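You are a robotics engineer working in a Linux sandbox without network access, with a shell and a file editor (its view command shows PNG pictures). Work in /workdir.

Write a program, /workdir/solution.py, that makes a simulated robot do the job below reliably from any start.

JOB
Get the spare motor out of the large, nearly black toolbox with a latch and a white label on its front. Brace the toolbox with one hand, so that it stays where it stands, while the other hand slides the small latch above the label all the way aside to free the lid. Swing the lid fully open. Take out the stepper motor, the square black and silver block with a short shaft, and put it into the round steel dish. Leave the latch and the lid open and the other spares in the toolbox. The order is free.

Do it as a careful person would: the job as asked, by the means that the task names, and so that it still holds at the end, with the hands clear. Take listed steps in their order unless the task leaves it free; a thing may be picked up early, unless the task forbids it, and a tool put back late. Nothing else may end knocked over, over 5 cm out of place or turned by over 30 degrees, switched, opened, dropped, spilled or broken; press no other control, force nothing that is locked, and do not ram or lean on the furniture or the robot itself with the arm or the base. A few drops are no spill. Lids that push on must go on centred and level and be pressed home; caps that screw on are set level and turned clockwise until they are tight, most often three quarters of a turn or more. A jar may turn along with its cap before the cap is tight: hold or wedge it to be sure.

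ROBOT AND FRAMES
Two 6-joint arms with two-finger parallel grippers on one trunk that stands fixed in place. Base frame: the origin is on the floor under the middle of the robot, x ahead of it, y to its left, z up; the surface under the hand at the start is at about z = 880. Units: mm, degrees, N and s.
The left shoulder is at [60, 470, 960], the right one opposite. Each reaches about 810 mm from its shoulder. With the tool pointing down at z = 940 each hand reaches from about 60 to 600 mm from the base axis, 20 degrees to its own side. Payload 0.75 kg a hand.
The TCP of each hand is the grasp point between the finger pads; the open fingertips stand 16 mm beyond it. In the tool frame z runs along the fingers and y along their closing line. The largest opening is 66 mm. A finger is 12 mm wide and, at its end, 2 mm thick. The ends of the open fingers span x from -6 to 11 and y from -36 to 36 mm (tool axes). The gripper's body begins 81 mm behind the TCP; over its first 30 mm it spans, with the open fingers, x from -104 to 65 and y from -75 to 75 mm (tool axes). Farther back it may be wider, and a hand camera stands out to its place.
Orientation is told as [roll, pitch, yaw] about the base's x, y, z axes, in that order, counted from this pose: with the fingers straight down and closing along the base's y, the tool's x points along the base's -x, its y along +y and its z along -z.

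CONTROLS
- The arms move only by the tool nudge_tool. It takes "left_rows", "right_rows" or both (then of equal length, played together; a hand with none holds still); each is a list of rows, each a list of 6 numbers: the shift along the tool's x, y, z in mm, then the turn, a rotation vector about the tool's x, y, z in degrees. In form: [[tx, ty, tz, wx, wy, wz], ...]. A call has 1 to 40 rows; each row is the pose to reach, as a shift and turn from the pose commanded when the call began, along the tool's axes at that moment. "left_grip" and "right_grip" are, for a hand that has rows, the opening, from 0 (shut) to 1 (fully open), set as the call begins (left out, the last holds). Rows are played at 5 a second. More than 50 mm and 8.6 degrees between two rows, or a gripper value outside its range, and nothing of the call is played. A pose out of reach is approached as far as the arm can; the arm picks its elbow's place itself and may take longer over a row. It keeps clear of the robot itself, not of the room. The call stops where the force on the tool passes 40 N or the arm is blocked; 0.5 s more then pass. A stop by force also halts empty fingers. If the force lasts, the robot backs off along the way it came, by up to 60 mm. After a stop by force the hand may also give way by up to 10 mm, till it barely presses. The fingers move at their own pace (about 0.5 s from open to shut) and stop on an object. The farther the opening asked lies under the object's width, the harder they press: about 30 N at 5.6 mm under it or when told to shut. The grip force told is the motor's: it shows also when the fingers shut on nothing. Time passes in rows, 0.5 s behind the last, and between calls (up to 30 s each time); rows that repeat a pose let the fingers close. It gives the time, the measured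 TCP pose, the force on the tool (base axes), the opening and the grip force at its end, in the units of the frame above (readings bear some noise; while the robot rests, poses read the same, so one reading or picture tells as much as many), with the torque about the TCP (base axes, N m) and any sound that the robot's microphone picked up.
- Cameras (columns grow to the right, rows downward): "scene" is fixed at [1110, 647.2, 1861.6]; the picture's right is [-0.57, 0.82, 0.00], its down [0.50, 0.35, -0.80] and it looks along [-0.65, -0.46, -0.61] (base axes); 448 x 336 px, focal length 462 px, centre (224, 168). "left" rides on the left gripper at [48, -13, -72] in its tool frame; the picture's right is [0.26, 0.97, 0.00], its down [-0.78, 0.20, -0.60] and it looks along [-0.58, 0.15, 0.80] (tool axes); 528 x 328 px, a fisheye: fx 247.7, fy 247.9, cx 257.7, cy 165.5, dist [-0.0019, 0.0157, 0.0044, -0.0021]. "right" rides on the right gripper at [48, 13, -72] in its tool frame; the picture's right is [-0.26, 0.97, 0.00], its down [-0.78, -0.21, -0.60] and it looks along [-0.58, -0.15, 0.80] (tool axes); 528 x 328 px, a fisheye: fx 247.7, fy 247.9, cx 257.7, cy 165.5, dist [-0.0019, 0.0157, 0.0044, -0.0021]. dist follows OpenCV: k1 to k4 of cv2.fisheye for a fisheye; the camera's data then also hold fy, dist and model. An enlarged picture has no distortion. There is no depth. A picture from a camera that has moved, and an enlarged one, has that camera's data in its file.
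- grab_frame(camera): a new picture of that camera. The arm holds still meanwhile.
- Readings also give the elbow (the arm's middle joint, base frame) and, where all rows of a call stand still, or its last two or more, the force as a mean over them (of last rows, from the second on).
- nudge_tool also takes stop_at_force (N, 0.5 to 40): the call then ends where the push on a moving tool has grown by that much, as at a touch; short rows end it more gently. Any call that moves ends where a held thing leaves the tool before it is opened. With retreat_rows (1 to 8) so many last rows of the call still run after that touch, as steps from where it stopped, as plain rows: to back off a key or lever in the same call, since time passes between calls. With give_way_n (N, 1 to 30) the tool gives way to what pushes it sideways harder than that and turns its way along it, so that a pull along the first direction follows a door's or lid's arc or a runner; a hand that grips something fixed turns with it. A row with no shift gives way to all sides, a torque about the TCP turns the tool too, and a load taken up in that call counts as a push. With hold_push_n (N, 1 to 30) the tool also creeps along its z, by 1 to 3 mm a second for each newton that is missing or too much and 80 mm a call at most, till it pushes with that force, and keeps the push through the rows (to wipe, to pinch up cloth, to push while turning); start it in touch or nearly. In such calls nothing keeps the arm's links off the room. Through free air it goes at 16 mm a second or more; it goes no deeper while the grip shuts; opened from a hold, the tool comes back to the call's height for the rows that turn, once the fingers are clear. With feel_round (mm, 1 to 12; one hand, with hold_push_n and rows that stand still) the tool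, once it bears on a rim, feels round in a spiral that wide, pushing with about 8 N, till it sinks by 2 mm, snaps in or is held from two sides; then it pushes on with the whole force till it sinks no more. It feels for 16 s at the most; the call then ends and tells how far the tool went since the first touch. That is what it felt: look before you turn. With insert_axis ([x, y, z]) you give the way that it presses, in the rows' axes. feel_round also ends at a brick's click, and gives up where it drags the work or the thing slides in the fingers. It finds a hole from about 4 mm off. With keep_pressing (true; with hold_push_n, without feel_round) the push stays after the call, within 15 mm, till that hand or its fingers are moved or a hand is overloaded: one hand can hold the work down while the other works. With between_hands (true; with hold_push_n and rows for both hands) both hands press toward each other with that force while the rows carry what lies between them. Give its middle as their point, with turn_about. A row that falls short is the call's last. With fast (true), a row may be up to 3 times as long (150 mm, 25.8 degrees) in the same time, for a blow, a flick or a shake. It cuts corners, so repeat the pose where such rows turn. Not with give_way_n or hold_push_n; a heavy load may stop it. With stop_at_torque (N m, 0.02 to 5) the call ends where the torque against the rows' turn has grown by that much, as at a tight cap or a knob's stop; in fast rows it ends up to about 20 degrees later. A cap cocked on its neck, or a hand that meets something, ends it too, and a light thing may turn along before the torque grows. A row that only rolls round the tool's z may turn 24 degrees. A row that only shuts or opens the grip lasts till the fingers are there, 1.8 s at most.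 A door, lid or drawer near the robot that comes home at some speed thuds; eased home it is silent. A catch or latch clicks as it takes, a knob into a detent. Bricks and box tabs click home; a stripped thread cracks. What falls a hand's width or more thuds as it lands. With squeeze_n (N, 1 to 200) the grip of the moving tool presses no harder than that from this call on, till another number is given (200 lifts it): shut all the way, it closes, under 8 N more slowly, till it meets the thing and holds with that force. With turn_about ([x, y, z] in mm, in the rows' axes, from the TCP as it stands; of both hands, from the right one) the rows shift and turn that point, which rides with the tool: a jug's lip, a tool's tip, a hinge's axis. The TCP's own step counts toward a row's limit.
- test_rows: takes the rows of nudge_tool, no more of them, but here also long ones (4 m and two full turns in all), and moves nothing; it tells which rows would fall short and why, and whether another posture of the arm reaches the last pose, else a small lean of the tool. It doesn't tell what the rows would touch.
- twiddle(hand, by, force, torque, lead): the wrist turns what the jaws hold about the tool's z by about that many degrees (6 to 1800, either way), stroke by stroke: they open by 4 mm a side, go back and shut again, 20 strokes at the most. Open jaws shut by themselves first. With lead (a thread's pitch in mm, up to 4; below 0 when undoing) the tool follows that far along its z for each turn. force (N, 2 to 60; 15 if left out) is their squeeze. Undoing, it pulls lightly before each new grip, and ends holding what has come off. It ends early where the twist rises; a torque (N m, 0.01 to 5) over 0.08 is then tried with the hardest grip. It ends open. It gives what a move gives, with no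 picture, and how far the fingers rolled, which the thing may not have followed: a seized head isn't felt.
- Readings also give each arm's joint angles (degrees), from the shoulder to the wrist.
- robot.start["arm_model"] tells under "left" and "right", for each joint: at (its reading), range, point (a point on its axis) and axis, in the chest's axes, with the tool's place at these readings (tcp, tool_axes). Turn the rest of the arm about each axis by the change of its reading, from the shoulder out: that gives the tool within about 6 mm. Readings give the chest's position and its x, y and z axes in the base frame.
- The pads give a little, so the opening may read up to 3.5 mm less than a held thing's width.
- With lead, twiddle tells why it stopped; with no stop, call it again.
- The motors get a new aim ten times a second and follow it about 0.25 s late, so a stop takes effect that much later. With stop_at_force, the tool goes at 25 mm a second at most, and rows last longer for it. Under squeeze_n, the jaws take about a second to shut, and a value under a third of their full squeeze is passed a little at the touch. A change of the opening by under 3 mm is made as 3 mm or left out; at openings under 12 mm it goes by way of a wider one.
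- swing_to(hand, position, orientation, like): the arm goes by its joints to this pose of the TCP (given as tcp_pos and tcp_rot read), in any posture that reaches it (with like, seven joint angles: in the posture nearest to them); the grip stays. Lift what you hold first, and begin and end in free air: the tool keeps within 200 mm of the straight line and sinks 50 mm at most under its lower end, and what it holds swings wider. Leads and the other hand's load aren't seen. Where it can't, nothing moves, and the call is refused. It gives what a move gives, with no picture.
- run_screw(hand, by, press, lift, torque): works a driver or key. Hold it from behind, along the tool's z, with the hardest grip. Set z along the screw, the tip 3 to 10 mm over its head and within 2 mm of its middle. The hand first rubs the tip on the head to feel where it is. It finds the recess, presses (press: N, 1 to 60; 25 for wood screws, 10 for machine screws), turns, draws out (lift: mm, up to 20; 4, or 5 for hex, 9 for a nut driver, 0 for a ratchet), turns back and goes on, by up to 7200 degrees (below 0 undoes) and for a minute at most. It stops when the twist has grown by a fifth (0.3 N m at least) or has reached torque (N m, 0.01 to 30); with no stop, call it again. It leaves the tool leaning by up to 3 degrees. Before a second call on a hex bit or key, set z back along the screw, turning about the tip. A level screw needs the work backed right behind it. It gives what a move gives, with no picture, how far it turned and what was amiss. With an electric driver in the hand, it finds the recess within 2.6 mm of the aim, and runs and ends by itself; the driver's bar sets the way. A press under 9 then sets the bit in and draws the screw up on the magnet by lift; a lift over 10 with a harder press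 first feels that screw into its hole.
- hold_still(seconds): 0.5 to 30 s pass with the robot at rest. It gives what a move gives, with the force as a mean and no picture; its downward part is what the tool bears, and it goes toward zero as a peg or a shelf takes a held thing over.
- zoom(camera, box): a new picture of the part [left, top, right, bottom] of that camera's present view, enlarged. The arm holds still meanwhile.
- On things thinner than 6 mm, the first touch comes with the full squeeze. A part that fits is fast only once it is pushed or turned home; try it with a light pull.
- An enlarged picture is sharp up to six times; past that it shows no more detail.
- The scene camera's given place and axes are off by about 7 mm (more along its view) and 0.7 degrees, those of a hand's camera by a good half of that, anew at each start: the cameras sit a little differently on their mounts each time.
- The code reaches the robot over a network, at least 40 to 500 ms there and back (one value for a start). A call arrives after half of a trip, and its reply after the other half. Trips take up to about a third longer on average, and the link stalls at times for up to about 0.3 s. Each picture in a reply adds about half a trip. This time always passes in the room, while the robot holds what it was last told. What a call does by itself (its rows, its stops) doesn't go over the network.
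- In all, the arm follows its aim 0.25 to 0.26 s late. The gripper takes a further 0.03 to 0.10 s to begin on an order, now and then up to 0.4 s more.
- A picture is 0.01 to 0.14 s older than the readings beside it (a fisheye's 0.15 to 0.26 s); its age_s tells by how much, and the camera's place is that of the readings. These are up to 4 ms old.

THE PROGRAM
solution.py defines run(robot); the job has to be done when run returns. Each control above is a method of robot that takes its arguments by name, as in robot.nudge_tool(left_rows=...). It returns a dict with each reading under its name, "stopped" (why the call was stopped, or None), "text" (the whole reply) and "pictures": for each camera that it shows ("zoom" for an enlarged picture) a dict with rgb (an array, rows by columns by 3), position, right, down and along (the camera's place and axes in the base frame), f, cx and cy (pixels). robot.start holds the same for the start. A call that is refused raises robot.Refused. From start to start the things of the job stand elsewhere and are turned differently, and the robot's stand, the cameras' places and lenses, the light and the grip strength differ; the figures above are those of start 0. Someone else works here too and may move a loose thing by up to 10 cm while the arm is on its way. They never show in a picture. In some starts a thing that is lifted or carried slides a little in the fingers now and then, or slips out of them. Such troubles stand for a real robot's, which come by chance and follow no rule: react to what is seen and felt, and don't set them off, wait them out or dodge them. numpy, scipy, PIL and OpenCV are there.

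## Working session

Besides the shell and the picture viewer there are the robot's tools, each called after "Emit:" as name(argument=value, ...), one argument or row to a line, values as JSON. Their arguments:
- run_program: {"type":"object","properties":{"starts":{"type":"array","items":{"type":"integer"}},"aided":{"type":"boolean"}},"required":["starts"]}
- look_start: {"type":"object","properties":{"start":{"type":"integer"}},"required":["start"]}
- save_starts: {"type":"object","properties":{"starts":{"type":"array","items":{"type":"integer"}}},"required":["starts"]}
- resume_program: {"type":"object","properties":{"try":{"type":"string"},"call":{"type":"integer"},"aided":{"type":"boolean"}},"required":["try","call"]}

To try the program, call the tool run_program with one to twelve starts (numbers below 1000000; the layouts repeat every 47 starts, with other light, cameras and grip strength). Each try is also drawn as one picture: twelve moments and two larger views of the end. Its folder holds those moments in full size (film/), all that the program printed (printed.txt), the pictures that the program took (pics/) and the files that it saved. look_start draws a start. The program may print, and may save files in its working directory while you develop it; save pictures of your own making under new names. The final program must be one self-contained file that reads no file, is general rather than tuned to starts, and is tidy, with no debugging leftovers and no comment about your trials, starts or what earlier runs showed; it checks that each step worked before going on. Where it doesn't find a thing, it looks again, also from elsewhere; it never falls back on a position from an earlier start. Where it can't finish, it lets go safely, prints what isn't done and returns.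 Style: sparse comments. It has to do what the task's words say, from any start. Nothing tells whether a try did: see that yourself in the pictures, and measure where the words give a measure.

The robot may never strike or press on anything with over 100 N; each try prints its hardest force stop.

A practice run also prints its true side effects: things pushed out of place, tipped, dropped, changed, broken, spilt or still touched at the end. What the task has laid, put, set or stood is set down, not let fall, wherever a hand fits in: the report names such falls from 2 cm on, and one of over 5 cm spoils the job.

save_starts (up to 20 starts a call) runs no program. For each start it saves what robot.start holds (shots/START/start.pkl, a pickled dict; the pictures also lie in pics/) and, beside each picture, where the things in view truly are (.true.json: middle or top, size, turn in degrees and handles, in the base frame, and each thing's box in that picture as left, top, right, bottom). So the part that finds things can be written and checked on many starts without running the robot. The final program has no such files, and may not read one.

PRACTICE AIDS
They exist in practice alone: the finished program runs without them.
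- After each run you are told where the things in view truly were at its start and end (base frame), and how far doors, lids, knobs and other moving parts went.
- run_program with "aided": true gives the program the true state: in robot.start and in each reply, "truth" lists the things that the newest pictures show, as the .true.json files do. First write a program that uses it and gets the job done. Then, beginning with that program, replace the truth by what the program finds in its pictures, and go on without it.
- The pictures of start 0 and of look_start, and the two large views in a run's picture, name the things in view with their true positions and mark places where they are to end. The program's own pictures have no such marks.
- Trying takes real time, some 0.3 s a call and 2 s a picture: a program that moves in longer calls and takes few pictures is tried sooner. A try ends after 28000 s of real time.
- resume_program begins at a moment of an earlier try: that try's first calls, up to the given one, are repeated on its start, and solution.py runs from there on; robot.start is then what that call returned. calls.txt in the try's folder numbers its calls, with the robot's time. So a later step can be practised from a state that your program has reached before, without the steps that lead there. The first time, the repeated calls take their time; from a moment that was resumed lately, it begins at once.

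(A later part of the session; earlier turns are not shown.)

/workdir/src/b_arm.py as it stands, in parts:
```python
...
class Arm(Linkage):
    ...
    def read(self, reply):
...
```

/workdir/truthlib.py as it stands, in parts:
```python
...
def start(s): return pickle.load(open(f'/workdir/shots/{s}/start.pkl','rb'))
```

Emit:
run_program(
  starts=[495,506,507,508,509,510,511,512,514,516],
  aided=true,
)

```text
start 495: the program ran to its end; ended at 314 s after 163 calls; force stops 0; side effects: none; picture: runs/048_start495/film.png
truly, at the start (base frame, mm): spares case middle [441.0, -85.0, 924.0], turned 10.0 degrees; spares case latch middle [453.0, -155.0, 965.0], slid to 0.0 (shut 0.0, open 26.0); spares case lid middle [440.0, -82.0, 977.0], turned to -0.0 degrees (shut 0.0, open 96.0); steel parts dish middle [340.0, 123.0, 901.0], turned -9.0 degrees; glass wash jar middle [540.0, 570.0, 925.0], turned -90.0 degrees; frame corner middle [551.0, 247.0, 889.0], turned -90.0 degrees
truly, at the end (base frame, mm): spares case middle [444.0, -88.0, 924.0], turned 11.0 degrees; spares case latch middle [484.0, -153.0, 965.0], slid to 26.0 (shut 0.0, open 26.0); spares case lid middle [427.0, -4.0, 1034.0], turned to 96.0 degrees (shut 0.0, open 96.0); stepper motor middle [334.0, 116.0, 923.0], turned 25.0 degrees; steel parts dish middle [340.0, 123.0, 901.0], turned -9.0 degrees; glass wash jar middle [540.0, 570.0, 925.0], turned -90.0 degrees; frame corner middle [551.0, 247.0, 889.0], turned -90.0 degrees
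truly, parts that move: spares case latch slides from 0 (shut) to 26 (open) mm: 0 at the start, 0 to 26 on the way, 26 at the end; spares case lid turns from 0 (shut) to 96 (open) degrees: -0 at the start, -0 to 96 on the way, 96 at the end; frame corner screw turns from 0 (shut) to 1440 (open) degrees: -0 at the start, -0 to -0 on the way, -0 at the end; printer door turns from 0 (shut) to 100 (open) degrees: 57.1 at the start, 57.1 to 57.1 on the way, 57.1 at the end; printer menu dial turns from 0 (shut) to 240 (open) degrees: 0 at the start, 0 to 0 on the way, 0 at the end; side camera turns from -40 (shut) to 40 (open) degrees: -0 at the start, -0 to -0 on the way, -0 at the end
Done: the toolbox is open and the motor is in the dish.

start 506: the program ran to its end; ended at 280 s after 147 calls; force stops 0; side effects: none; picture: runs/048_start506/film.png
truly, at the start (base frame, mm): spares case middle [388.0, -154.0, 924.0], turned -81.0 degrees; spares case latch middle [318.0, -165.0, 965.0], slid to 0.0 (shut 0.0, open 26.0); spares case lid middle [390.0, -153.0, 977.0], turned to -0.0 degrees (shut 0.0, open 96.0); steel parts dish middle [357.0, 197.0, 901.0], turned -106.0 degrees; glass wash jar middle [540.0, 520.0, 925.0], turned -90.0 degrees; wire brush middle [540.0, 740.0, 900.0], turned -87.0 degrees
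truly, at the end (base frame, mm): spares case middle [394.0, -158.0, 924.0], turned -83.0 degrees; spares case latch middle [327.0, -193.0, 965.0], slid to 26.0 (shut 0.0, open 26.0); spares case lid middle [479.0, -147.0, 1034.0], turned to 96.0 degrees (shut 0.0, open 96.0); stepper motor middle [353.0, 213.0, 923.0], turned 145.0 degrees; steel parts dish middle [357.0, 197.0, 901.0], turned -106.0 degrees; glass wash jar middle [540.0, 520.0, 925.0], turned -90.0 degrees; wire brush middle [540.0, 740.0, 900.0], turned -87.0 degrees; frame corner screw middle [520.0, 172.0, 902.0], turned to 0.0 degrees (shut 0.0, open 1440.0)
truly, parts that move: spares case latch slides from 0 (shut) to 26 (open) mm: 0 at the start, 0 to 26 on the way, 26 at the end; spares case lid turns from 0 (shut) to 96 (open) degrees: -0 at the start, -0 to 96 on the way, 96 at the end; frame corner screw turns from 0 (shut) to 1440 (open) degrees: 0 at the start, 0 to 0 on the way, 0 at the end; printer door turns from 0 (shut) to 100 (open) degrees: 57.1 at the start, 57.1 to 57.1 on the way, 57.1 at the end; side camera turns from -40 (shut) to 40 (open) degrees: -0 at the start, -0 to -0 on the way, -0 at the end; filament dryer dial turns from 0 (shut) to 180 (open) degrees: 0 at the start, 0 to 0 on the way, 0 at the end
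Done: the toolbox is open and the motor is in the dish.

start 507: the program ran to its end; ended at 206 s after 120 calls; force stops 0; side effects: none; picture: runs/048_start507/film.png
truly, at the start (base frame, mm): spares case middle [445.0, -52.0, 924.0], turned -53.0 degrees; spares case latch middle [389.0, -95.0, 965.0], slid to 0.0 (shut 0.0, open 26.0); spares case lid middle [447.0, -51.0, 977.0], turned to -0.0 degrees (shut 0.0, open 96.0); steel parts dish middle [427.0, 349.0, 901.0], turned -13.0 degrees; glass wash jar middle [540.0, 520.0, 925.0], turned -90.0 degrees; wire brush middle [540.0, 740.0, 900.0], turned -87.0 degrees
truly, at the end (base frame, mm): spares case middle [449.0, -49.0, 924.0], turned -54.0 degrees; spares case latch middle [407.0, -112.0, 965.0], slid to 26.0 (shut 0.0, open 26.0); spares case lid middle [518.0, 2.0, 1034.0], turned to 96.0 degrees (shut 0.0, open 96.0); stepper motor middle [426.0, 347.0, 923.0], turned -15.0 degrees; steel parts dish middle [427.0, 349.0, 901.0], turned -13.0 degrees; glass wash jar middle [540.0, 520.0, 925.0], turned -90.0 degrees; wire brush middle [540.0, 740.0, 900.0], turned -87.0 degrees; frame corner screw middle [640.0, 372.0, 902.0], turned to -0.0 degrees (shut 0.0, open 1440.0)
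truly, parts that move: spares case latch slides from 0 (shut) to 26 (open) mm: 0 at the start, 0 to 26 on the way, 26 at the end; spares case lid turns from 0 (shut) to 96 (open) degrees: -0 at the start, -0 to 96 on the way, 96 at the end; frame corner screw turns from 0 (shut) to 1440 (open) degrees: -0 at the start, -0 to -0 on the way, -0 at the end; printer door turns from 0 (shut) to 100 (open) degrees: 57.1 at the start, 57.1 to 57.1 on the way, 57.1 at the end; filament dryer dial turns from 0 (shut) to 180 (open) degrees: 0 at the start, 0 to 0 on the way, 0 at the end; filament dryer lid turns from 0 (shut) to 105 (open) degrees: -0 at the start, -0 to -0 on the way, -0 at the end
Done: the toolbox is open and the motor is in the dish.

start 508: the program ran to its end; ended at 752 s after 574 calls; force stops 4, the hardest at 40 N; side effects: none; picture: runs/048_start508/film.png
truly, at the start (base frame, mm): spares case middle [561.0, 20.0, 924.0], turned 30.0 degrees; spares case latch middle [597.0, -41.0, 965.0], slid to 0.0 (shut 0.0, open 26.0); spares case lid middle [560.0, 22.0, 977.0], turned to -0.0 degrees (shut 0.0, open 96.0); steel parts dish middle [298.0, 104.0, 901.0], turned -8.0 degrees; glass wash jar middle [540.0, 470.0, 925.0], turned -90.0 degrees; frame corner middle [506.0, 300.0, 889.0], turned -90.0 degrees; wire brush middle [540.0, 690.0, 900.0], turned -87.0 degrees; empty spool middle [655.0, 535.0, 903.0], turned -82.0 degrees
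truly, at the end (base frame, mm): spares case middle [576.0, 36.0, 924.0], turned 41.0 degrees; spares case latch middle [626.0, -14.0, 965.0], slid to 4.8 (shut 0.0, open 26.0); spares case lid middle [574.0, 38.0, 977.0], turned to -0.0 degrees (shut 0.0, open 96.0); steel parts dish middle [298.0, 104.0, 901.0], turned -8.0 degrees; glass wash jar middle [540.0, 470.0, 925.0], turned -90.0 degrees; frame corner middle [506.0, 300.0, 889.0], turned -90.0 degrees; wire brush middle [540.0, 690.0, 900.0], turned -87.0 degrees; empty spool middle [655.0, 535.0, 903.0], turned -82.0 degrees
truly, parts that move: spares case latch slides from 0 (shut) to 26 (open) mm: 0 at the start, 0 to 4.8 on the way, 4.8 at the end; spares case lid turns from 0 (shut) to 96 (open) degrees: -0 at the start, -0 to -0 on the way, -0 at the end; frame corner screw turns from 0 (shut) to 1440 (open) degrees: 0 at the start, 0 to 0 on the way, 0 at the end; printer menu dial turns from 0 (shut) to 240 (open) degrees: 0 at the start, 0 to 0 on the way, 0 at the end; printer door turns from 0 (shut) to 100 (open) degrees: 57.1 at the start, 57.1 to 57.1 on the way, 57.1 at the end; filament dryer dial turns from 0 (shut) to 180 (open) degrees: 0 at the start, 0 to 0 on the way, 0 at the end; side camera turns from -40 (shut) to 40 (open) degrees: -0 at the start, -0 to -0 on the way, -0 at the end; filament dryer lid turns from 0 (shut) to 105 (open) degrees: -0 at the start, -0 to -0 on the way, -0 at the end
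Setback: the latch is not all the way aside|Setback: the latch is not all the way aside|Setback: the latch is not all the way aside|Setback: found no way to the latch with the toolbox braced|Setback: found no way to the latch with the toolbox braced|Setback: found no way to the latch with the toolbox braced|Setback: found no way to the latch with the toolbox braced|Setback: found no way to the latch with the toolbox braced|Setback: found no way to the latch with the toolbox braced|Setback: found no way to the latch with the toolbox braced|Not done: the latch is not aside; the lid is not fully open; the motor is not in the dish

start 509: the program ran to its end; ended at 233 s after 125 calls; force stops 1, the hardest at 40 N; side effects: none; picture: runs/048_start509/film.png
truly, at the start (base frame, mm): spares case middle [423.0, 47.0, 924.0], turned 180.0 degrees; spares case latch middle [424.0, 118.0, 965.0], slid to 0.0 (shut 0.0, open 26.0); spares case lid middle [424.0, 44.0, 977.0], turned to -0.0 degrees (shut 0.0, open 96.0); steel parts dish middle [332.0, 311.0, 901.0], turned -142.0 degrees; frame corner middle [551.0, 350.0, 889.0], turned -90.0 degrees
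truly, at the end (base frame, mm): spares case middle [418.0, 46.0, 924.0], turned -176.0 degrees; spares case latch middle [388.0, 115.0, 965.0], slid to 26.0 (shut 0.0, open 26.0); spares case lid middle [424.0, -39.0, 1034.0], turned to 96.0 degrees (shut 0.0, open 96.0); stepper motor middle [335.0, 307.0, 923.0], turned 176.0 degrees; steel parts dish middle [332.0, 311.0, 901.0], turned -142.0 degrees; frame corner screw middle [520.0, 372.0, 902.0], turned to -0.0 degrees (shut 0.0, open 1440.0); frame corner middle [551.0, 350.0, 889.0], turned -90.0 degrees; wire brush middle [540.0, 790.0, 900.0], turned -87.0 degrees
truly, parts that move: spares case latch slides from 0 (shut) to 26 (open) mm: 0 at the start, 0 to 26 on the way, 26 at the end; spares case lid turns from 0 (shut) to 96 (open) degrees: -0 at the start, -0 to 96 on the way, 96 at the end; frame corner screw turns from 0 (shut) to 1440 (open) degrees: -0 at the start, -0 to -0 on the way, -0 at the end; filament dryer dial turns from 0 (shut) to 180 (open) degrees: 0 at the start, 0 to 0 on the way, 0 at the end; printer door turns from 0 (shut) to 100 (open) degrees: 57.1 at the start, 57.1 to 57.1 on the way, 57.1 at the end
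Done: the toolbox is open and the motor is in the dish.

start 510: the program ran to its end; ended at 211 s after 120 calls; force stops 0; side effects: none; picture: runs/048_start510/film.png
truly, at the start (base frame, mm): spares case middle [380.0, -22.0, 924.0], turned -146.0 degrees; spares case latch middle [341.0, 37.0, 965.0], slid to 0.0 (shut 0.0, open 26.0); spares case lid middle [382.0, -24.0, 977.0], turned to -0.0 degrees (shut 0.0, open 96.0); steel parts dish middle [323.0, 197.0, 901.0], turned -87.0 degrees; frame corner middle [551.0, 385.0, 889.0], turned -90.0 degrees; glass wash jar middle [540.0, 720.0, 925.0], turned -90.0 degrees; printed pulley middle [645.0, -512.0, 885.0], turned -90.0 degrees
truly, at the end (base frame, mm): spares case middle [386.0, -27.0, 924.0], turned -149.0 degrees; spares case latch middle [326.0, 20.0, 965.0], slid to 26.0 (shut 0.0, open 26.0); spares case lid middle [430.0, -100.0, 1034.0], turned to 96.0 degrees (shut 0.0, open 96.0); stepper motor middle [324.0, 191.0, 923.0], turned -156.0 degrees; steel parts dish middle [323.0, 197.0, 901.0], turned -87.0 degrees; frame corner middle [551.0, 385.0, 889.0], turned -90.0 degrees; glass wash jar middle [540.0, 720.0, 925.0], turned -90.0 degrees; printed pulley middle [645.0, -512.0, 885.0], turned -90.0 degrees
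truly, parts that move: spares case latch slides from 0 (shut) to 26 (open) mm: 0 at the start, 0 to 26 on the way, 26 at the end; spares case lid turns from 0 (shut) to 96 (open) degrees: -0 at the start, -0 to 96 on the way, 96 at the end; frame corner screw turns from 0 (shut) to 1440 (open) degrees: 0 at the start, 0 to 0 on the way, 0 at the end; printer door turns from 0 (shut) to 100 (open) degrees: 57.1 at the start, 57.1 to 57.1 on the way, 57.1 at the end; right belt tension knob turns from 0 (shut) to 180 (open) degrees: 180 at the start, 180 to 180 on the way, 180 at the end
Done: the toolbox is open and the motor is in the dish.

start 511: the program ran to its end; ended at 193 s after 124 calls; force stops 1, the hardest at 40 N; side effects: none; picture: runs/048_start511/film.png
truly, at the start (base frame, mm): spares case middle [384.0, 62.0, 924.0], turned -172.0 degrees; spares case latch middle [375.0, 133.0, 965.0], slid to 0.0 (shut 0.0, open 26.0); spares case lid middle [385.0, 60.0, 977.0], turned to -0.0 degrees (shut 0.0, open 96.0); steel parts dish middle [306.0, 320.0, 901.0], turned -134.0 degrees; frame corner middle [481.0, 350.0, 889.0], turned -90.0 degrees
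truly, at the end (base frame, mm): spares case middle [384.0, 55.0, 924.0], turned -172.0 degrees; spares case latch middle [349.0, 122.0, 965.0], slid to 26.0 (shut 0.0, open 26.0); spares case lid middle [396.0, -30.0, 1034.0], turned to 96.0 degrees (shut 0.0, open 96.0); stepper motor middle [310.0, 312.0, 923.0], turned 147.0 degrees; steel parts dish middle [306.0, 320.0, 901.0], turned -134.0 degrees; frame corner screw middle [450.0, 372.0, 902.0], turned to 0.0 degrees (shut 0.0, open 1440.0); frame corner middle [481.0, 350.0, 889.0], turned -90.0 degrees; glass wash jar middle [540.0, 520.0, 925.0], turned -90.0 degrees; wire brush middle [540.0, 740.0, 900.0], turned -87.0 degrees; empty spool middle [655.0, 585.0, 903.0], turned -82.0 degrees
truly, parts that move: spares case latch slides from 0 (shut) to 26 (open) mm: 0 at the start, 0 to 26 on the way, 26 at the end; spares case lid turns from 0 (shut) to 96 (open) degrees: -0 at the start, -0 to 96 on the way, 96 at the end; frame corner screw turns from 0 (shut) to 1440 (open) degrees: 0 at the start, 0 to 0 on the way, 0 at the end; filament dryer dial turns from 0 (shut) to 180 (open) degrees: 0 at the start, 0 to 0 on the way, 0 at the end
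Done: the toolbox is open and the motor is in the dish.

start 512: the program ran to its end; ended at 257 s after 152 calls; force stops 0; side effects: none; picture: runs/048_start512/film.png
truly, at the start (base frame, mm): spares case middle [419.0, -28.0, 924.0], turned -154.0 degrees; spares case latch middle [388.0, 36.0, 965.0], slid to 0.0 (shut 0.0, open 26.0); spares case lid middle [420.0, -30.0, 977.0], turned to -0.0 degrees (shut 0.0, open 96.0); steel parts dish middle [490.0, 182.0, 901.0], turned 89.0 degrees; glass wash jar middle [640.0, 420.0, 925.0], turned -90.0 degrees; wire brush middle [640.0, 640.0, 900.0], turned -87.0 degrees
truly, at the end (base frame, mm): spares case middle [421.0, -33.0, 924.0], turned -155.0 degrees; spares case latch middle [367.0, 20.0, 965.0], slid to 26.0 (shut 0.0, open 26.0); spares case lid middle [458.0, -110.0, 1034.0], turned to 96.0 degrees (shut 0.0, open 96.0); stepper motor middle [491.0, 184.0, 923.0], turned -155.0 degrees; steel parts dish middle [490.0, 182.0, 901.0], turned 89.0 degrees; glass wash jar middle [640.0, 420.0, 925.0], turned -90.0 degrees; wire brush middle [640.0, 640.0, 900.0], turned -87.0 degrees
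truly, parts that move: spares case latch slides from 0 (shut) to 26 (open) mm: 0 at the start, 0 to 26 on the way, 26 at the end; spares case lid turns from 0 (shut) to 96 (open) degrees: -0 at the start, -0 to 96 on the way, 96 at the end; frame corner screw turns from 0 (shut) to 1440 (open) degrees: -0 at the start, -0 to -0 on the way, -0 at the end; filament dryer dial turns from 0 (shut) to 180 (open) degrees: 0 at the start, 0 to 0 on the way, 0 at the end
Setback: the motor is not where it was|Done: the toolbox is open and the motor is in the dish.

start 514: the program ran to its end; ended at 278 s after 155 calls; force stops 0; side effects: none; picture: runs/048_start514/film.png
truly, at the start (base frame, mm): spares case middle [549.0, -113.0, 924.0], turned -62.0 degrees; spares case latch middle [486.0, -147.0, 965.0], slid to 0.0 (shut 0.0, open 26.0); spares case lid middle [551.0, -112.0, 977.0], turned to -0.0 degrees (shut 0.0, open 96.0); steel parts dish middle [474.0, 215.0, 901.0], turned -1.0 degrees; frame corner middle [565.0, 400.0, 889.0], turned -90.0 degrees; glass wash jar middle [590.0, 570.0, 925.0], turned -90.0 degrees
truly, at the end (base frame, mm): spares case middle [550.0, -112.0, 924.0], turned -62.0 degrees; spares case latch middle [500.0, -168.0, 965.0], slid to 26.0 (shut 0.0, open 26.0); spares case lid middle [626.0, -71.0, 1034.0], turned to 96.0 degrees (shut 0.0, open 96.0); stepper motor middle [473.0, 218.0, 923.0], turned -120.0 degrees; steel parts dish middle [474.0, 215.0, 901.0], turned -1.0 degrees; frame corner screw middle [534.0, 422.0, 902.0], turned to -0.0 degrees (shut 0.0, open 1440.0); frame corner middle [565.0, 400.0, 889.0], turned -90.0 degrees; glass wash jar middle [590.0, 570.0, 925.0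], turned -90.0 degrees
truly, parts that move: spares case latch slides from 0 (shut) to 26 (open) mm: 0 at the start, 0 to 26 on the way, 26 at the end; spares case lid turns from 0 (shut) to 96 (open) degrees: -0 at the start, -0 to 96 on the way, 96 at the end; frame corner screw turns from 0 (shut) to 1440 (open) degrees: -0 at the start, -0 to -0 on the way, -0 at the end; printer door turns from 0 (shut) to 100 (open) degrees: 57.1 at the start, 57.1 to 57.1 on the way, 57.1 at the end; left belt tension knob turns from 0 (shut) to 180 (open) degrees: 180 at the start, 180 to 180 on the way, 180 at the end; side camera turns from -40 (shut) to 40 (open) degrees: -0 at the start, -0 to -0 on the way, -0 at the end; filament dryer dial turns from 0 (shut) to 180 (open) degrees: 0 at the start, 0 to 0 on the way, 0 at the end
Done: the toolbox is open and the motor is in the dish.

start 516: the program ran to its end; ended at 183 s after 127 calls; force stops 0; side effects: none; picture: runs/048_start516/film.png
truly, at the start (base frame, mm): spares case middle [582.0, -105.0, 924.0], turned -64.0 degrees; spares case latch middle [518.0, -135.0, 965.0], slid to 0.0 (shut 0.0, open 26.0); spares case lid middle [584.0, -103.0, 977.0], turned to -0.0 degrees (shut 0.0, open 96.0); steel parts dish middle [403.0, 129.0, 901.0], turned 11.0 degrees; glass wash jar middle [590.0, 470.0, 925.0], turned -90.0 degrees; wire brush middle [590.0, 690.0, 900.0], turned -87.0 degrees; frame corner middle [644.0, 300.0, 889.0], turned -90.0 degrees
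truly, at the end (base frame, mm): spares case middle [587.0, -101.0, 924.0], turned -64.0 degrees; spares case latch middle [535.0, -155.0, 965.0], slid to 26.0 (shut 0.0, open 26.0); spares case lid middle [665.0, -64.0, 1034.0], turned to 96.0 degrees (shut 0.0, open 96.0); stepper motor middle [402.0, 131.0, 923.0], turned -51.0 degrees; steel parts dish middle [403.0, 129.0, 901.0], turned 11.0 degrees; glass wash jar middle [590.0, 470.0, 925.0], turned -90.0 degrees; wire brush middle [590.0, 690.0, 900.0], turned -87.0 degrees; frame corner middle [644.0, 300.0, 889.0], turned -90.0 degrees
truly, parts that move: spares case latch slides from 0 (shut) to 26 (open) mm: 0 at the start, 0 to 26 on the way, 26 at the end; spares case lid turns from 0 (shut) to 96 (open) degrees: -0 at the start, -0 to 96 on the way, 96 at the end; printer door turns from 0 (shut) to 100 (open) degrees: 57.1 at the start, 57.1 to 57.1 on the way, 57.1 at the end; printer menu dial turns from 0 (shut) to 240 (open) degrees: 0 at the start, 0 to 0 on the way, 0 at the end; left belt tension knob turns from 0 (shut) to 180 (open) degrees: 180 at the start, 180 to 180 on the way, 180 at the end; side camera turns from -40 (shut) to 40 (open) degrees: -0 at the start, -0 to -0 on the way, -0 at the end
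Done: the toolbox is open and the motor is in the dish.
```

```bash
cd /workdir; grep -n -A40 "== seek" runs/048_start495/out.txt | cut -c1-150 | head -70; echo; grep -v "^   latch" runs/048_start508/out.txt | cut -c1-170 | head -90
```

```text
63:== seek
64-plan to get a view 2.1
65-  outline 0.78
66-  anchor right [-1.7  3.2 -5.3] [-1.4  0.7  0. ] 6 2
67-  motor 0.98 0 [-82.7 -19.9  19.3] 7
68-  body 0.75 [-83.7 -19.3  39. ]
69-plan to take the motor 9.7
70-== pick
71-pick right 22.0 (10, 90, 180) 7.9
72-  outline 0.66
73-  anchor right [1.2 2.  3.9] [-0.5  1.7  0.1] 5 3
74-  motor 0.98 0 [-86.2 -20.   21.8] 7
75-  shift [ 2.3  1.1 -0.8] -1.1
76-  motor 0.98 1 [-83.  -20.4  20. ] 6
77-  shift [-1.2  0.8  1.1] 0.4
78-  motor 0.96 1 [-82.7 -20.   21.1] 6
79-  shift [-1.5  0.4 -0.1] 0.1
80-  at grasp [-0.2  0.1  1. ]
81-  width 4.1
82-== put
83-plan to set the motor down inf
84-plan to set the motor down 6.0
85-put (3, 82, 180) [ 261. -140.  939.]
86-  carry 10 [[364, -109, 1011], [334, -109, 1011], [304, -109, 1011], [270, -140, 975]]
87-  down [5.  1.1 2.5] 4.3
88:== seek
89-plan to get a view 1.4
90-  motor 0.98 1 [-178.3  -22.7   17.6] -3
91-plan to take the motor 2.0
92-== pick
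93-pick left 22.0 (-51, 60, 180) 25.7
94-  motor 0.98 0 [-166.9  -33.5   11.6] -3
95-  shift [-13.6   8.5   6.4] -0.9
96-  motor 0.95 1 [-171.7  -22.3   20.5] -3
97-  shift [-6.9 -1.7 -2.5] -0.5
98-  motor 0.89 1 [-176.4  -23.3   20.9] -4
99-  shift [-2.3  0.1 -2.9] 0.3
100-  at grasp [2.2 0.8 3.8]
101-  width 4.2
102-== put
103-plan to set the motor down 0.2
104-  carry 15 [[266, -135, 937], [236, -105, 937], [236, -75, 937], [236, -45, 937], [236, -15, 937], [266, 15, 967], [296, 45, 997], [296, 75, 997],
105-  dish 0.59 [-8.  4. -1.]
106-plan to set the motor down 0.1
107-put (-28, 60, 180) [308. 137. 945.]
108-  down [ 1.3 -1.6  3.1] 4.2
109:== seek
110-plan to get a view 1.3
111-  dish 0.89 [-7. -8. -8.]
112-  motor 0.91 1 [-99.  225.8  39.3] 14
113-Done: the toolbox is open and the motor is in the dish.

== survey
calib right [ 3.9 -5.3 -9.5] [1. 1.]
calib left [3.2 1.8 0.7] [0.95 1.  ]
  sight right [0.89] [105] ([580.0, 26.0, 910.0], 28)
  sight left [0.95] [150] ([583.0, 39.0, 875.0], 29)
  label 0.5 2 lid 0
  dish right 0.84 [323. 129. 891.]
  dish left 0.7 [315. 119. 860.]
SURVEY box [556.  24.] 30 dish [319. 124.] lid 0
plan to the latch with the toolbox braced 14.0
== latch
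latch right (36, 25, 0) brace [-69.  36. -90.] [ 50 -22 105]
  anchor right [-0.8  7.4  5.8] [ 2.1 -0.5  2.6] 9 3
  outline 0.78
  anchor left [-24.2  13.5  25.9] [ 0.3 -0.2  0.3] 38 0
  brace [-73.  36. -90.] [  0 -22 105]
  anchor right [-0.8 -4.7 -5.1] [-0.8  1.   0.4] 5 3
   bear 28 43 [ 9.1 -5.3 27.3] [-0.8  0.9 -2. ] T 2 -3 0 L0.0
  anchor right [-0.7  2.8  0.5] [-0.1 -0.1  0.9] 8 4
  offset -0.5 T 2 -3 0 L0.0
== latched
  latch start [ -8.2 -75.3  85.4] -0.6 0.35
  anchor right [-7.6 -4.8  0.3] [-0.  -0.3 -2.1] 11 2
  offset 0.5 T 6 -1 2 L1.3
== latched
  latch start [ -6.3 -73.9  85.2] -0.2 0.36
  anchor right [-2.  -2.6 -0.8] [ 0.1  0.3 -0.3] 13 2
  offset 1.0 T 8 -1 2 L1.6
== latched
  latch start [ -6.4 -74.7  84.3] 0.3 0.36
  anchor right [-0.3 -0.1 -0.4] [-0.1  0.1 -0.1] 13 2
  offset 2.5 T 8 -1 2 L1.9
== latched
  latch start [ -5.4 -74.5  84.7] 0.7 0.36
  anchor right [-2.7 -1.8 -1. ] [ 0.1  0.  -0.8] 16 2
  offset 2.75 T 9 -1 3 L2.1
== latched
  latch start [ -6.2 -74.2  84.8] -0.4 0.37
  anchor right [0.1 0.3 1.4] [-0.2 -0.   0.1] 16 1
  offset 1.75 T 9 -1 3 L2.4
== latched
  latch start [ -5.9 -73.9  83. ] -0.3 0.37
  anchor right [-0.1 -0.5 -0.3] [ 0.1  0.1 -0. ] 16 2
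  offset 2.25 T 9 -1 3 L2.6
== latched
REPLY left stopped in row 3 (left hand): the force on the tool passed its limit at 40 N (the readings are from after the stop); the commanded pose is now the measured one
Setback: the latch is not all the way aside
== survey
  sight right [0.81] [131] ([584.0, 29.0, 915.0], 31)
  sight left [0.95] [148] ([591.0, 44.0, 876.0], 32)
  label 0.6 2 lid 0
  dish right 0.84 [322. 127. 893.]
  dish left 0.65 [313. 124. 867.]
plan to get a view 2.7
  outline 0.85
  anchor left [-1.9  2.7  6.3] [-1.5  3.   1.2] 7 4
  front 0.54
SURVEY box [566.  31.] 32 dish [318. 125.] lid 0
plan to the latch with the toolbox braced 21.4
== latch
latch right (36, 18, 0) brace [-70.  36.  90.] [ 50 -22 105]
  anchor right [2.9 7.5 9.1] [ 2.7 -1.3  1.9] 12 4
  outline 0.81
  anchor left [ 3.   7.  -6.4] [-1.7  0.  -1.1] 12 4
  brace [-74.  36.  90.] [  0 -22 105]
  anchor right [-2.  -2.3 -4.6] [-0.7  0.9  0.6] 8 3
   bear 28 51 [10.  -4.2 25.9] [-1.   1.1 -1.3] T 9 -1 3 L2.6
  anchor right [ 0.1  0.5 -0.4] [-0.1 -0.   0.2] 9 3
  offset 3.25 T 9 -1 3 L2.6
== latched
  latch start [ -3.2 -74.7  84.9] -0.2 0.3
REPLY left stopped in row 2 (left hand): the force on the tool passed its limit at 40 N (the readings are from after the stop); the commanded pose is now the measured one
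   bear 27 51 [-0.7  6.7 20.2] [-0.9  1.  -1.7] T 14 2 6 L3.1
  anchor right [-10.1  -7.3   0. ] [-0.1 -0.2 -3. ] 11 2
  offset 2.5 T 14 2 6 L3.1
== latched
  latch start [ -6.5 -73.6  83.9] -0.1 0.32
  anchor right [-6.4 -5.1 -0.5] [-0.   0.2 -1.3] 18 2
  offset 2.75 T 17 4 7 L3.4
== latched
  latch start [ -6.3 -73.2  86.1] 0.4 0.32
  anchor right [-0.1 -1.  -0.7] [-0.3  0.  -0.1] 18 2
  offset 2.75 T 17 4 7 L3.5
== latched
  latch start [ -5.2 -73.7  85.8] 0.8 0.32
  anchor right [-4.1 -2.1  0.2] [ 0.  0. -1.] 22 3
  offset 3.0 T 19 4 8 L3.8
== latched
  latch start [ -5.  -72.7  86.2] -0.0 0.33
  anchor right [ 0.5 -0.7 -1.5] [0.  0.2 0.1] 22 3
```

```bash
cd /workdir; sed -n 14,90p runs/048_start508/out.txt | cut -c1-120; ls -d runs/*_start{38,85,132,179,226,273,320,367,414,461,508} 2>/dev/null
```

```text
  outline 0.78
  anchor left [-24.2  13.5  25.9] [ 0.3 -0.2  0.3] 38 0
  brace [-73.  36. -90.] [  0 -22 105]
  anchor right [-0.8 -4.7 -5.1] [-0.8  1.   0.4] 5 3
   bear 28 43 [ 9.1 -5.3 27.3] [-0.8  0.9 -2. ] T 2 -3 0 L0.0
  anchor right [-0.7  2.8  0.5] [-0.1 -0.1  0.9] 8 4
  offset -0.5 T 2 -3 0 L0.0
== latched
  latch start [ -8.2 -75.3  85.4] -0.6 0.35
   latch -6.7 -74.9 85.7 F0.1 r22 brace -0.2 0.3 -0.3 c3.0 p28 r28 T 2 -3 0 L0.0
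   latch -4.9 -74.8 85.6 F0.1 r23 brace -0.2 0.3 -0.3 c3.0 p28 r29 T 2 -3 0 L0.0
   latch -3.8 -74.9 84.1 F0.5 r27 brace -0.2 0.3 -0.3 c3.0 p28 r28 T 2 -3 0 L0.0
   latch -3.3 -74.9 84.2 F2.3 r29 brace -0.1 0.3 -0.4 c3.0 p28 r27 T 2 -3 0 L0.0
   latch -2.0 -74.5 84.3 F2.8 r13 brace 0.3 0.6 -0.3 c3.0 p28 r29 T 2 -3 0 L0.1
   latch -1.8 -74.6 84.1 F3.7 r23 brace 0.5 0.7 -0.3 c3.0 p28 r29 T 2 -3 0 L0.1
   latch -1.7 -74.6 84.2 F4.6 r29 brace 0.6 0.7 -0.4 c3.0 p28 r28 T 2 -3 0 L0.1
   latch -1.5 -74.7 84.1 F6.1 r33 brace 0.8 0.8 -0.4 c3.0 p28 r28 T 2 -2 0 L0.2
   latch -0.4 -74.5 84.5 F6.8 r34 brace 1.8 1.0 -0.5 c3.0 p28 r28 T 3 -3 0 L0.2
   latch 0.1 -74.2 84.5 F7.2 r33 brace 2.1 1.1 -0.5 c3.0 p28 r27 T 3 -3 0 L0.2
   latch 0.4 -74.3 84.2 F8.6 r35 brace 2.4 1.2 -0.5 c3.0 p28 r27 T 3 -2 0 L0.3
   latch 1.8 -74.2 84.5 F8.1 r35 brace 3.4 1.8 -0.6 c3.0 p28 r28 T 3 -2 1 L0.3
   latch 3.1 -73.7 84.6 F7.6 r35 brace 4.4 1.9 -0.5 c3.0 p28 r28 T 5 -2 1 L0.3
   latch 4.2 -73.5 84.8 F8.9 r36 brace 5.0 2.2 -0.6 c3.0 p28 r27 T 6 -2 1 L0.4
   latch 5.2 -73.5 85.1 F10.7 r37 brace 6.1 2.5 -0.5 c3.0 p28 r27 T 6 -1 1 L0.4
   latch 5.9 -72.9 84.9 F12.1 r29 brace 5.5 3.5 -0.5 c9.1 p28 r29 T 7 -2 2 L0.6
   latch 7.0 -73.1 85.0 F12.7 r38 brace 5.3 3.4 -0.4 c9.1 p28 r28 T 7 -2 2 L1.2
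  anchor right [-7.6 -4.8  0.3] [-0.  -0.3 -2.1] 11 2
  offset 0.5 T 6 -1 2 L1.3
== latched
  latch start [ -6.3 -73.9  85.2] -0.2 0.36
   latch -4.3 -73.3 85.0 F0.1 r17 brace 4.2 3.2 -0.3 c3.0 p28 r28 T 6 -1 2 L1.3
   latch -3.5 -73.5 85.0 F0.1 r23 brace 4.2 3.2 -0.3 c3.0 p28 r28 T 6 -1 2 L1.3
   latch -2.4 -73.2 84.6 F0.1 r24 brace 4.1 3.1 -0.3 c3.0 p28 r28 T 6 -1 2 L1.3
   latch -1.2 -73.4 83.8 F0.1 r26 brace 4.2 3.2 -0.3 c3.0 p28 r27 T 6 -1 2 L1.3
   latch -0.7 -73.6 83.8 F0.4 r31 brace 4.3 3.2 -0.3 c3.0 p28 r28 T 6 -1 2 L1.3
   latch -0.4 -73.5 84.1 F0.9 r28 brace 4.4 3.2 -0.4 c3.0 p28 r28 T 6 -1 2 L1.3
   latch -0.3 -73.6 84.1 F2.0 r24 brace 4.4 3.2 -0.4 c3.0 p28 r27 T 6 -1 2 L1.4
   latch 0.3 -73.7 84.0 F2.8 r37 brace 4.7 3.3 -0.4 c3.0 p28 r27 T 6 -1 2 L1.4
   latch 0.4 -73.5 84.0 F4.0 r35 brace 4.8 3.4 -0.5 c3.0 p28 r28 T 6 -1 2 L1.4
   latch 0.6 -73.6 84.1 F4.9 r32 brace 4.8 3.4 -0.5 c3.0 p28 r27 T 6 -1 2 L1.5
   latch 0.7 -73.6 84.2 F6.0 r33 brace 4.8 3.4 -0.5 c3.0 p28 r28 T 6 -1 2 L1.5
   latch 0.9 -73.5 84.3 F7.8 r30 brace 4.7 3.6 -0.6 c3.0 p28 r28 T 6 -1 2 L1.6
   latch 2.0 -73.3 84.5 F8.0 r38 brace 5.9 3.8 -0.6 c3.0 p28 r28 T 8 -1 2 L1.6
  anchor right [-2.  -2.6 -0.8] [ 0.1  0.3 -0.3] 13 2
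  offset 1.0 T 8 -1 2 L1.6
== latched
  latch start [ -6.4 -74.7  84.3] 0.3 0.36
   latch -4.9 -74.2 84.1 F0.1 r25 brace 5.3 3.6 -0.3 c3.0 p28 r28 T 8 -1 2 L1.6
   latch -3.5 -74.2 84.5 F0.1 r23 brace 5.3 3.6 -0.3 c3.0 p28 r28 T 8 -1 2 L1.6
   latch -3.3 -74.0 84.4 F0.1 r23 brace 5.3 3.6 -0.3 c3.0 p28 r27 T 8 -1 2 L1.6
   latch -2.7 -74.2 84.4 F0.1 r26 brace 5.3 3.6 -0.3 c3.0 p28 r28 T 8 -1 2 L1.6
   latch -2.5 -74.3 83.6 F0.3 r25 brace 5.3 3.6 -0.3 c3.0 p28 r27 T 8 -1 2 L1.7
   latch -2.1 -74.3 84.4 F0.4 r10 brace 5.4 3.7 -0.3 c3.0 p28 r28 T 8 -1 2 L1.7
   latch -1.9 -74.3 84.4 F0.1 r23 brace 5.4 3.7 -0.4 c3.0 p28 r27 T 8 -1 2 L1.7
   latch -2.0 -74.2 84.5 F0.8 r29 brace 5.5 3.8 -0.4 c3.0 p28 r28 T 8 -1 2 L1.7
   latch -1.4 -74.1 84.7 F0.6 r30 brace 5.5 3.8 -0.4 c3.0 p28 r27 T 8 -1 2 L1.7
   latch -1.2 -74.1 84.7 F0.8 r29 brace 5.6 3.8 -0.4 c3.0 p28 r27 T 8 -1 2 L1.7
   latch -0.9 -74.2 84.7 F0.7 r34 brace 5.8 3.8 -0.5 c3.0 p28 r28 T 8 -1 2 L1.8
   latch -0.8 -74.2 84.7 F1.2 r31 brace 5.8 3.8 -0.5 c3.0 p28 r28 T 8 -1 2 L1.8
   latch -0.9 -74.5 84.6 F1.7 r34 brace 5.8 3.8 -0.5 c3.0 p28 r28 T 8 -1 2 L1.8
   latch -0.5 -74.5 84.7 F2.0 r38 brace 6.0 3.9 -0.5 c3.0 p28 r28 T 8 -1 2 L1.9
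  anchor right [-0.3 -0.1 -0.4] [-0.1  0.1 -0.1] 13 2
  offset 2.5 T 8 -1 2 L1.9
== latched
  latch start [ -5.4 -74.5  84.7] 0.7 0.36
   latch -3.7 -74.3 85.0 F0.1 r24 brace 5.5 3.8 -0.3 c3.0 p28 r28 T 8 -1 2 L1.9
   latch -1.9 -74.3 84.3 F0.1 r28 brace 5.5 3.8 -0.3 c3.0 p28 r28 T 8 -1 2 L1.9
   latch -1.2 -74.2 84.3 F0.1 r33 brace 5.8 3.8 -0.4 c3.0 p28 r27 T 8 -1 2 L1.9
   latch -0.5 -74.1 84.4 F0.1 r33 brace 6.1 4.0 -0.4 c3.0 p28 r27 T 8 -1 2 L2.0
   latch 0.9 -74.2 84.1 F0.1 r37 brace 7.0 4.2 -0.4 c3.0 p28 r28 T 9 -1 2 L2.0
   latch 1.4 -74.0 84.2 F0.1 r37 brace 7.5 4.3 -0.4 c3.0 p28 r27 T 9 -1 3 L2.1
   latch 2.2 -73.7 84.5 F0.1 r39 brace 7.9 4.5 -0.3 c3.0 p28 r28 T 9 -1 3 L2.1
  anchor right [-2.7 -1.8 -1. ] [ 0.1  0.  -0.8] 16 2
  offset 2.75 T 9 -1 3 L2.1
== latched
  latch start [ -6.2 -74.2  84.8] -0.4 0.37
   latch -5.5 -74.2 84.9 F0.1 r17 brace 7.2 4.2 -0.1 c3.0 p28 r28 T 9 -1 3 L2.1
runs/014_start38
runs/015_start38
runs/016_start38
runs/017_start38
runs/037_start132
runs/038_start132
runs/039_start132
runs/040_start179
runs/041_start226
runs/042_start273
runs/043_start320
runs/044_start414
runs/048_start508
```

View /workdir/runs/048_start508/film.png

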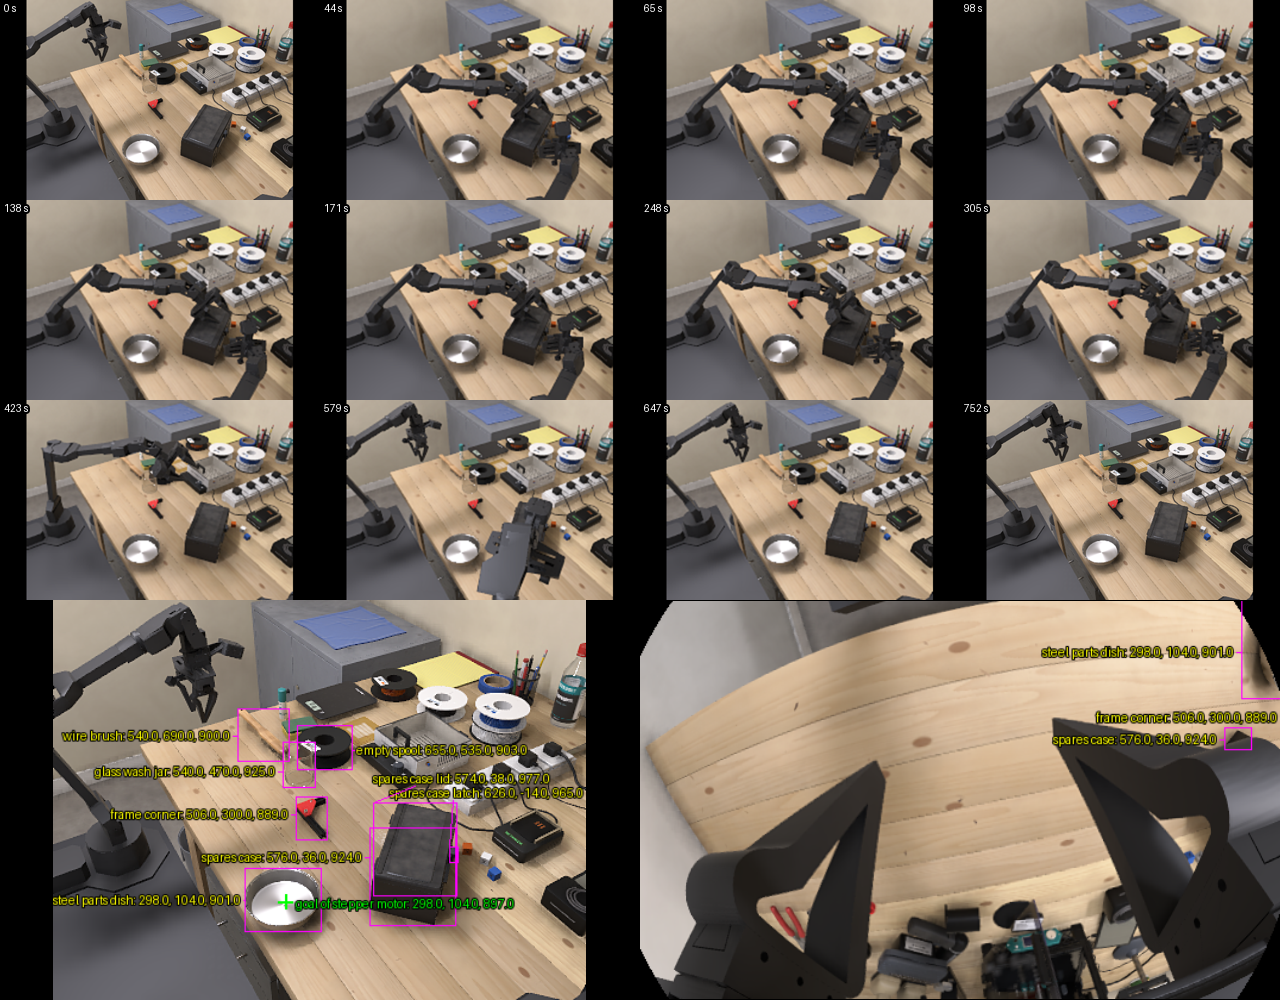

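```bash
cd /workdir; cat > t69.py <<'E'
import glob,re,numpy as np
rows=[]
for f in sorted(glob.glob('runs/04?_start*/out.txt')):
    s=open(f).read();st=int(re.search(r'start(\d+)',f)[1])
    m=re.findall(r'^   latch (\S+) \S+ \S+ F(\S+) r(\d+)',s,re.M)
    if not m: continue
    A=np.array(m,float);n=s.count('latch start');pl=re.search(r'^latch (\w)\w+ \((.*?)\)',s,re.M)
    mid=A[(A[:,0]>6)&(A[:,0]<20)]
    rows.append((st%47,st,pl[1],n,A[:,2].max(),np.median(mid[:,1]) if len(mid) else -1,np.median(mid[:,2]) if len(mid) else -1,s.count('not all the way')))
for r in sorted(rows):
    if r[4]>=33 or r[3]>1: print('L%d s%d %s n%d rmax%d F%.0f r%.0f fail%d'%r,end=' | ')
print(len(rows));print(np.percentile([r[5] for r in rows],[10,50,75,90,100]))
E
python3 t69.py
```

```text
L0 s141 r n1 rmax33 F13 r25 fail0 | L0 s470 r n1 rmax33 F14 r24 fail0 | L1 s189 r n13 rmax38 F8 r25 fail3 | L1 s330 r n1 rmax33 F13 r26 fail0 | L2 s190 r n1 rmax35 F4 r25 fail0 | L2 s237 r n1 rmax38 F5 r29 fail0 | L2 s378 r n1 rmax33 F9 r29 fail0 | L2 s472 r n1 rmax35 F7 r31 fail0 | L4 s145 r n1 rmax39 F13 r31 fail0 | L5 s146 r n3 rmax37 F14 r33 fail0 | L5 s193 r n1 rmax35 F11 r27 fail0 | L7 s477 l n1 rmax38 F14 r24 fail0 | L8 s478 r n1 rmax38 F15 r29 fail0 | L12 s482 r n1 rmax37 F12 r28 fail0 | L15 s485 l n1 rmax37 F6 r33 fail0 | L19 s489 l n1 rmax34 F13 r30 fail0 | L21 s491 l n1 rmax37 F16 r32 fail0 | L22 s492 l n1 rmax35 F7 r32 fail0 | L23 s493 r n1 rmax37 F12 r28 fail0 | L24 s259 l n1 rmax38 F7 r34 fail0 | L24 s494 l n1 rmax33 F7 r25 fail0 | L25 s213 r n2 rmax33 F13 r31 fail0 | L29 s405 r n1 rmax33 F15 r30 fail0 | L30 s500 r n1 rmax33 F12 r30 fail0 | L32 s502 r n1 rmax33 F17 r24 fail0 | L35 s505 r n1 rmax34 F10 r28 fail0 | L38 s179 r n16 rmax39 F0 r26 fail4 | L38 s226 r n1 rmax37 F7 r32 fail0 | L38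 s273 r n3 rmax37 F0 r24 fail1 | L38 s320 r n2 rmax36 F9 r30 fail0 | L38 s414 r n2 rmax37 F5 r34 fail0 | L38 s508 r n18 rmax39 F8 r38 fail3 | L39 s321 l n1 rmax33 F15 r29 fail0 | L39 s509 l n1 rmax33 F19 r30 fail0 | L45 s139 r n1 rmax36 F13 r28 fail0 | L45 s186 r n4 rmax31 F10 r29 fail0 | L45 s421 r n1 rmax34 F12 r32 fail0 | L46 s516 r n1 rmax34 F15 r30 fail0 | 92
[ 5.32   9.2   12.975 15.08  18.75 ]
```

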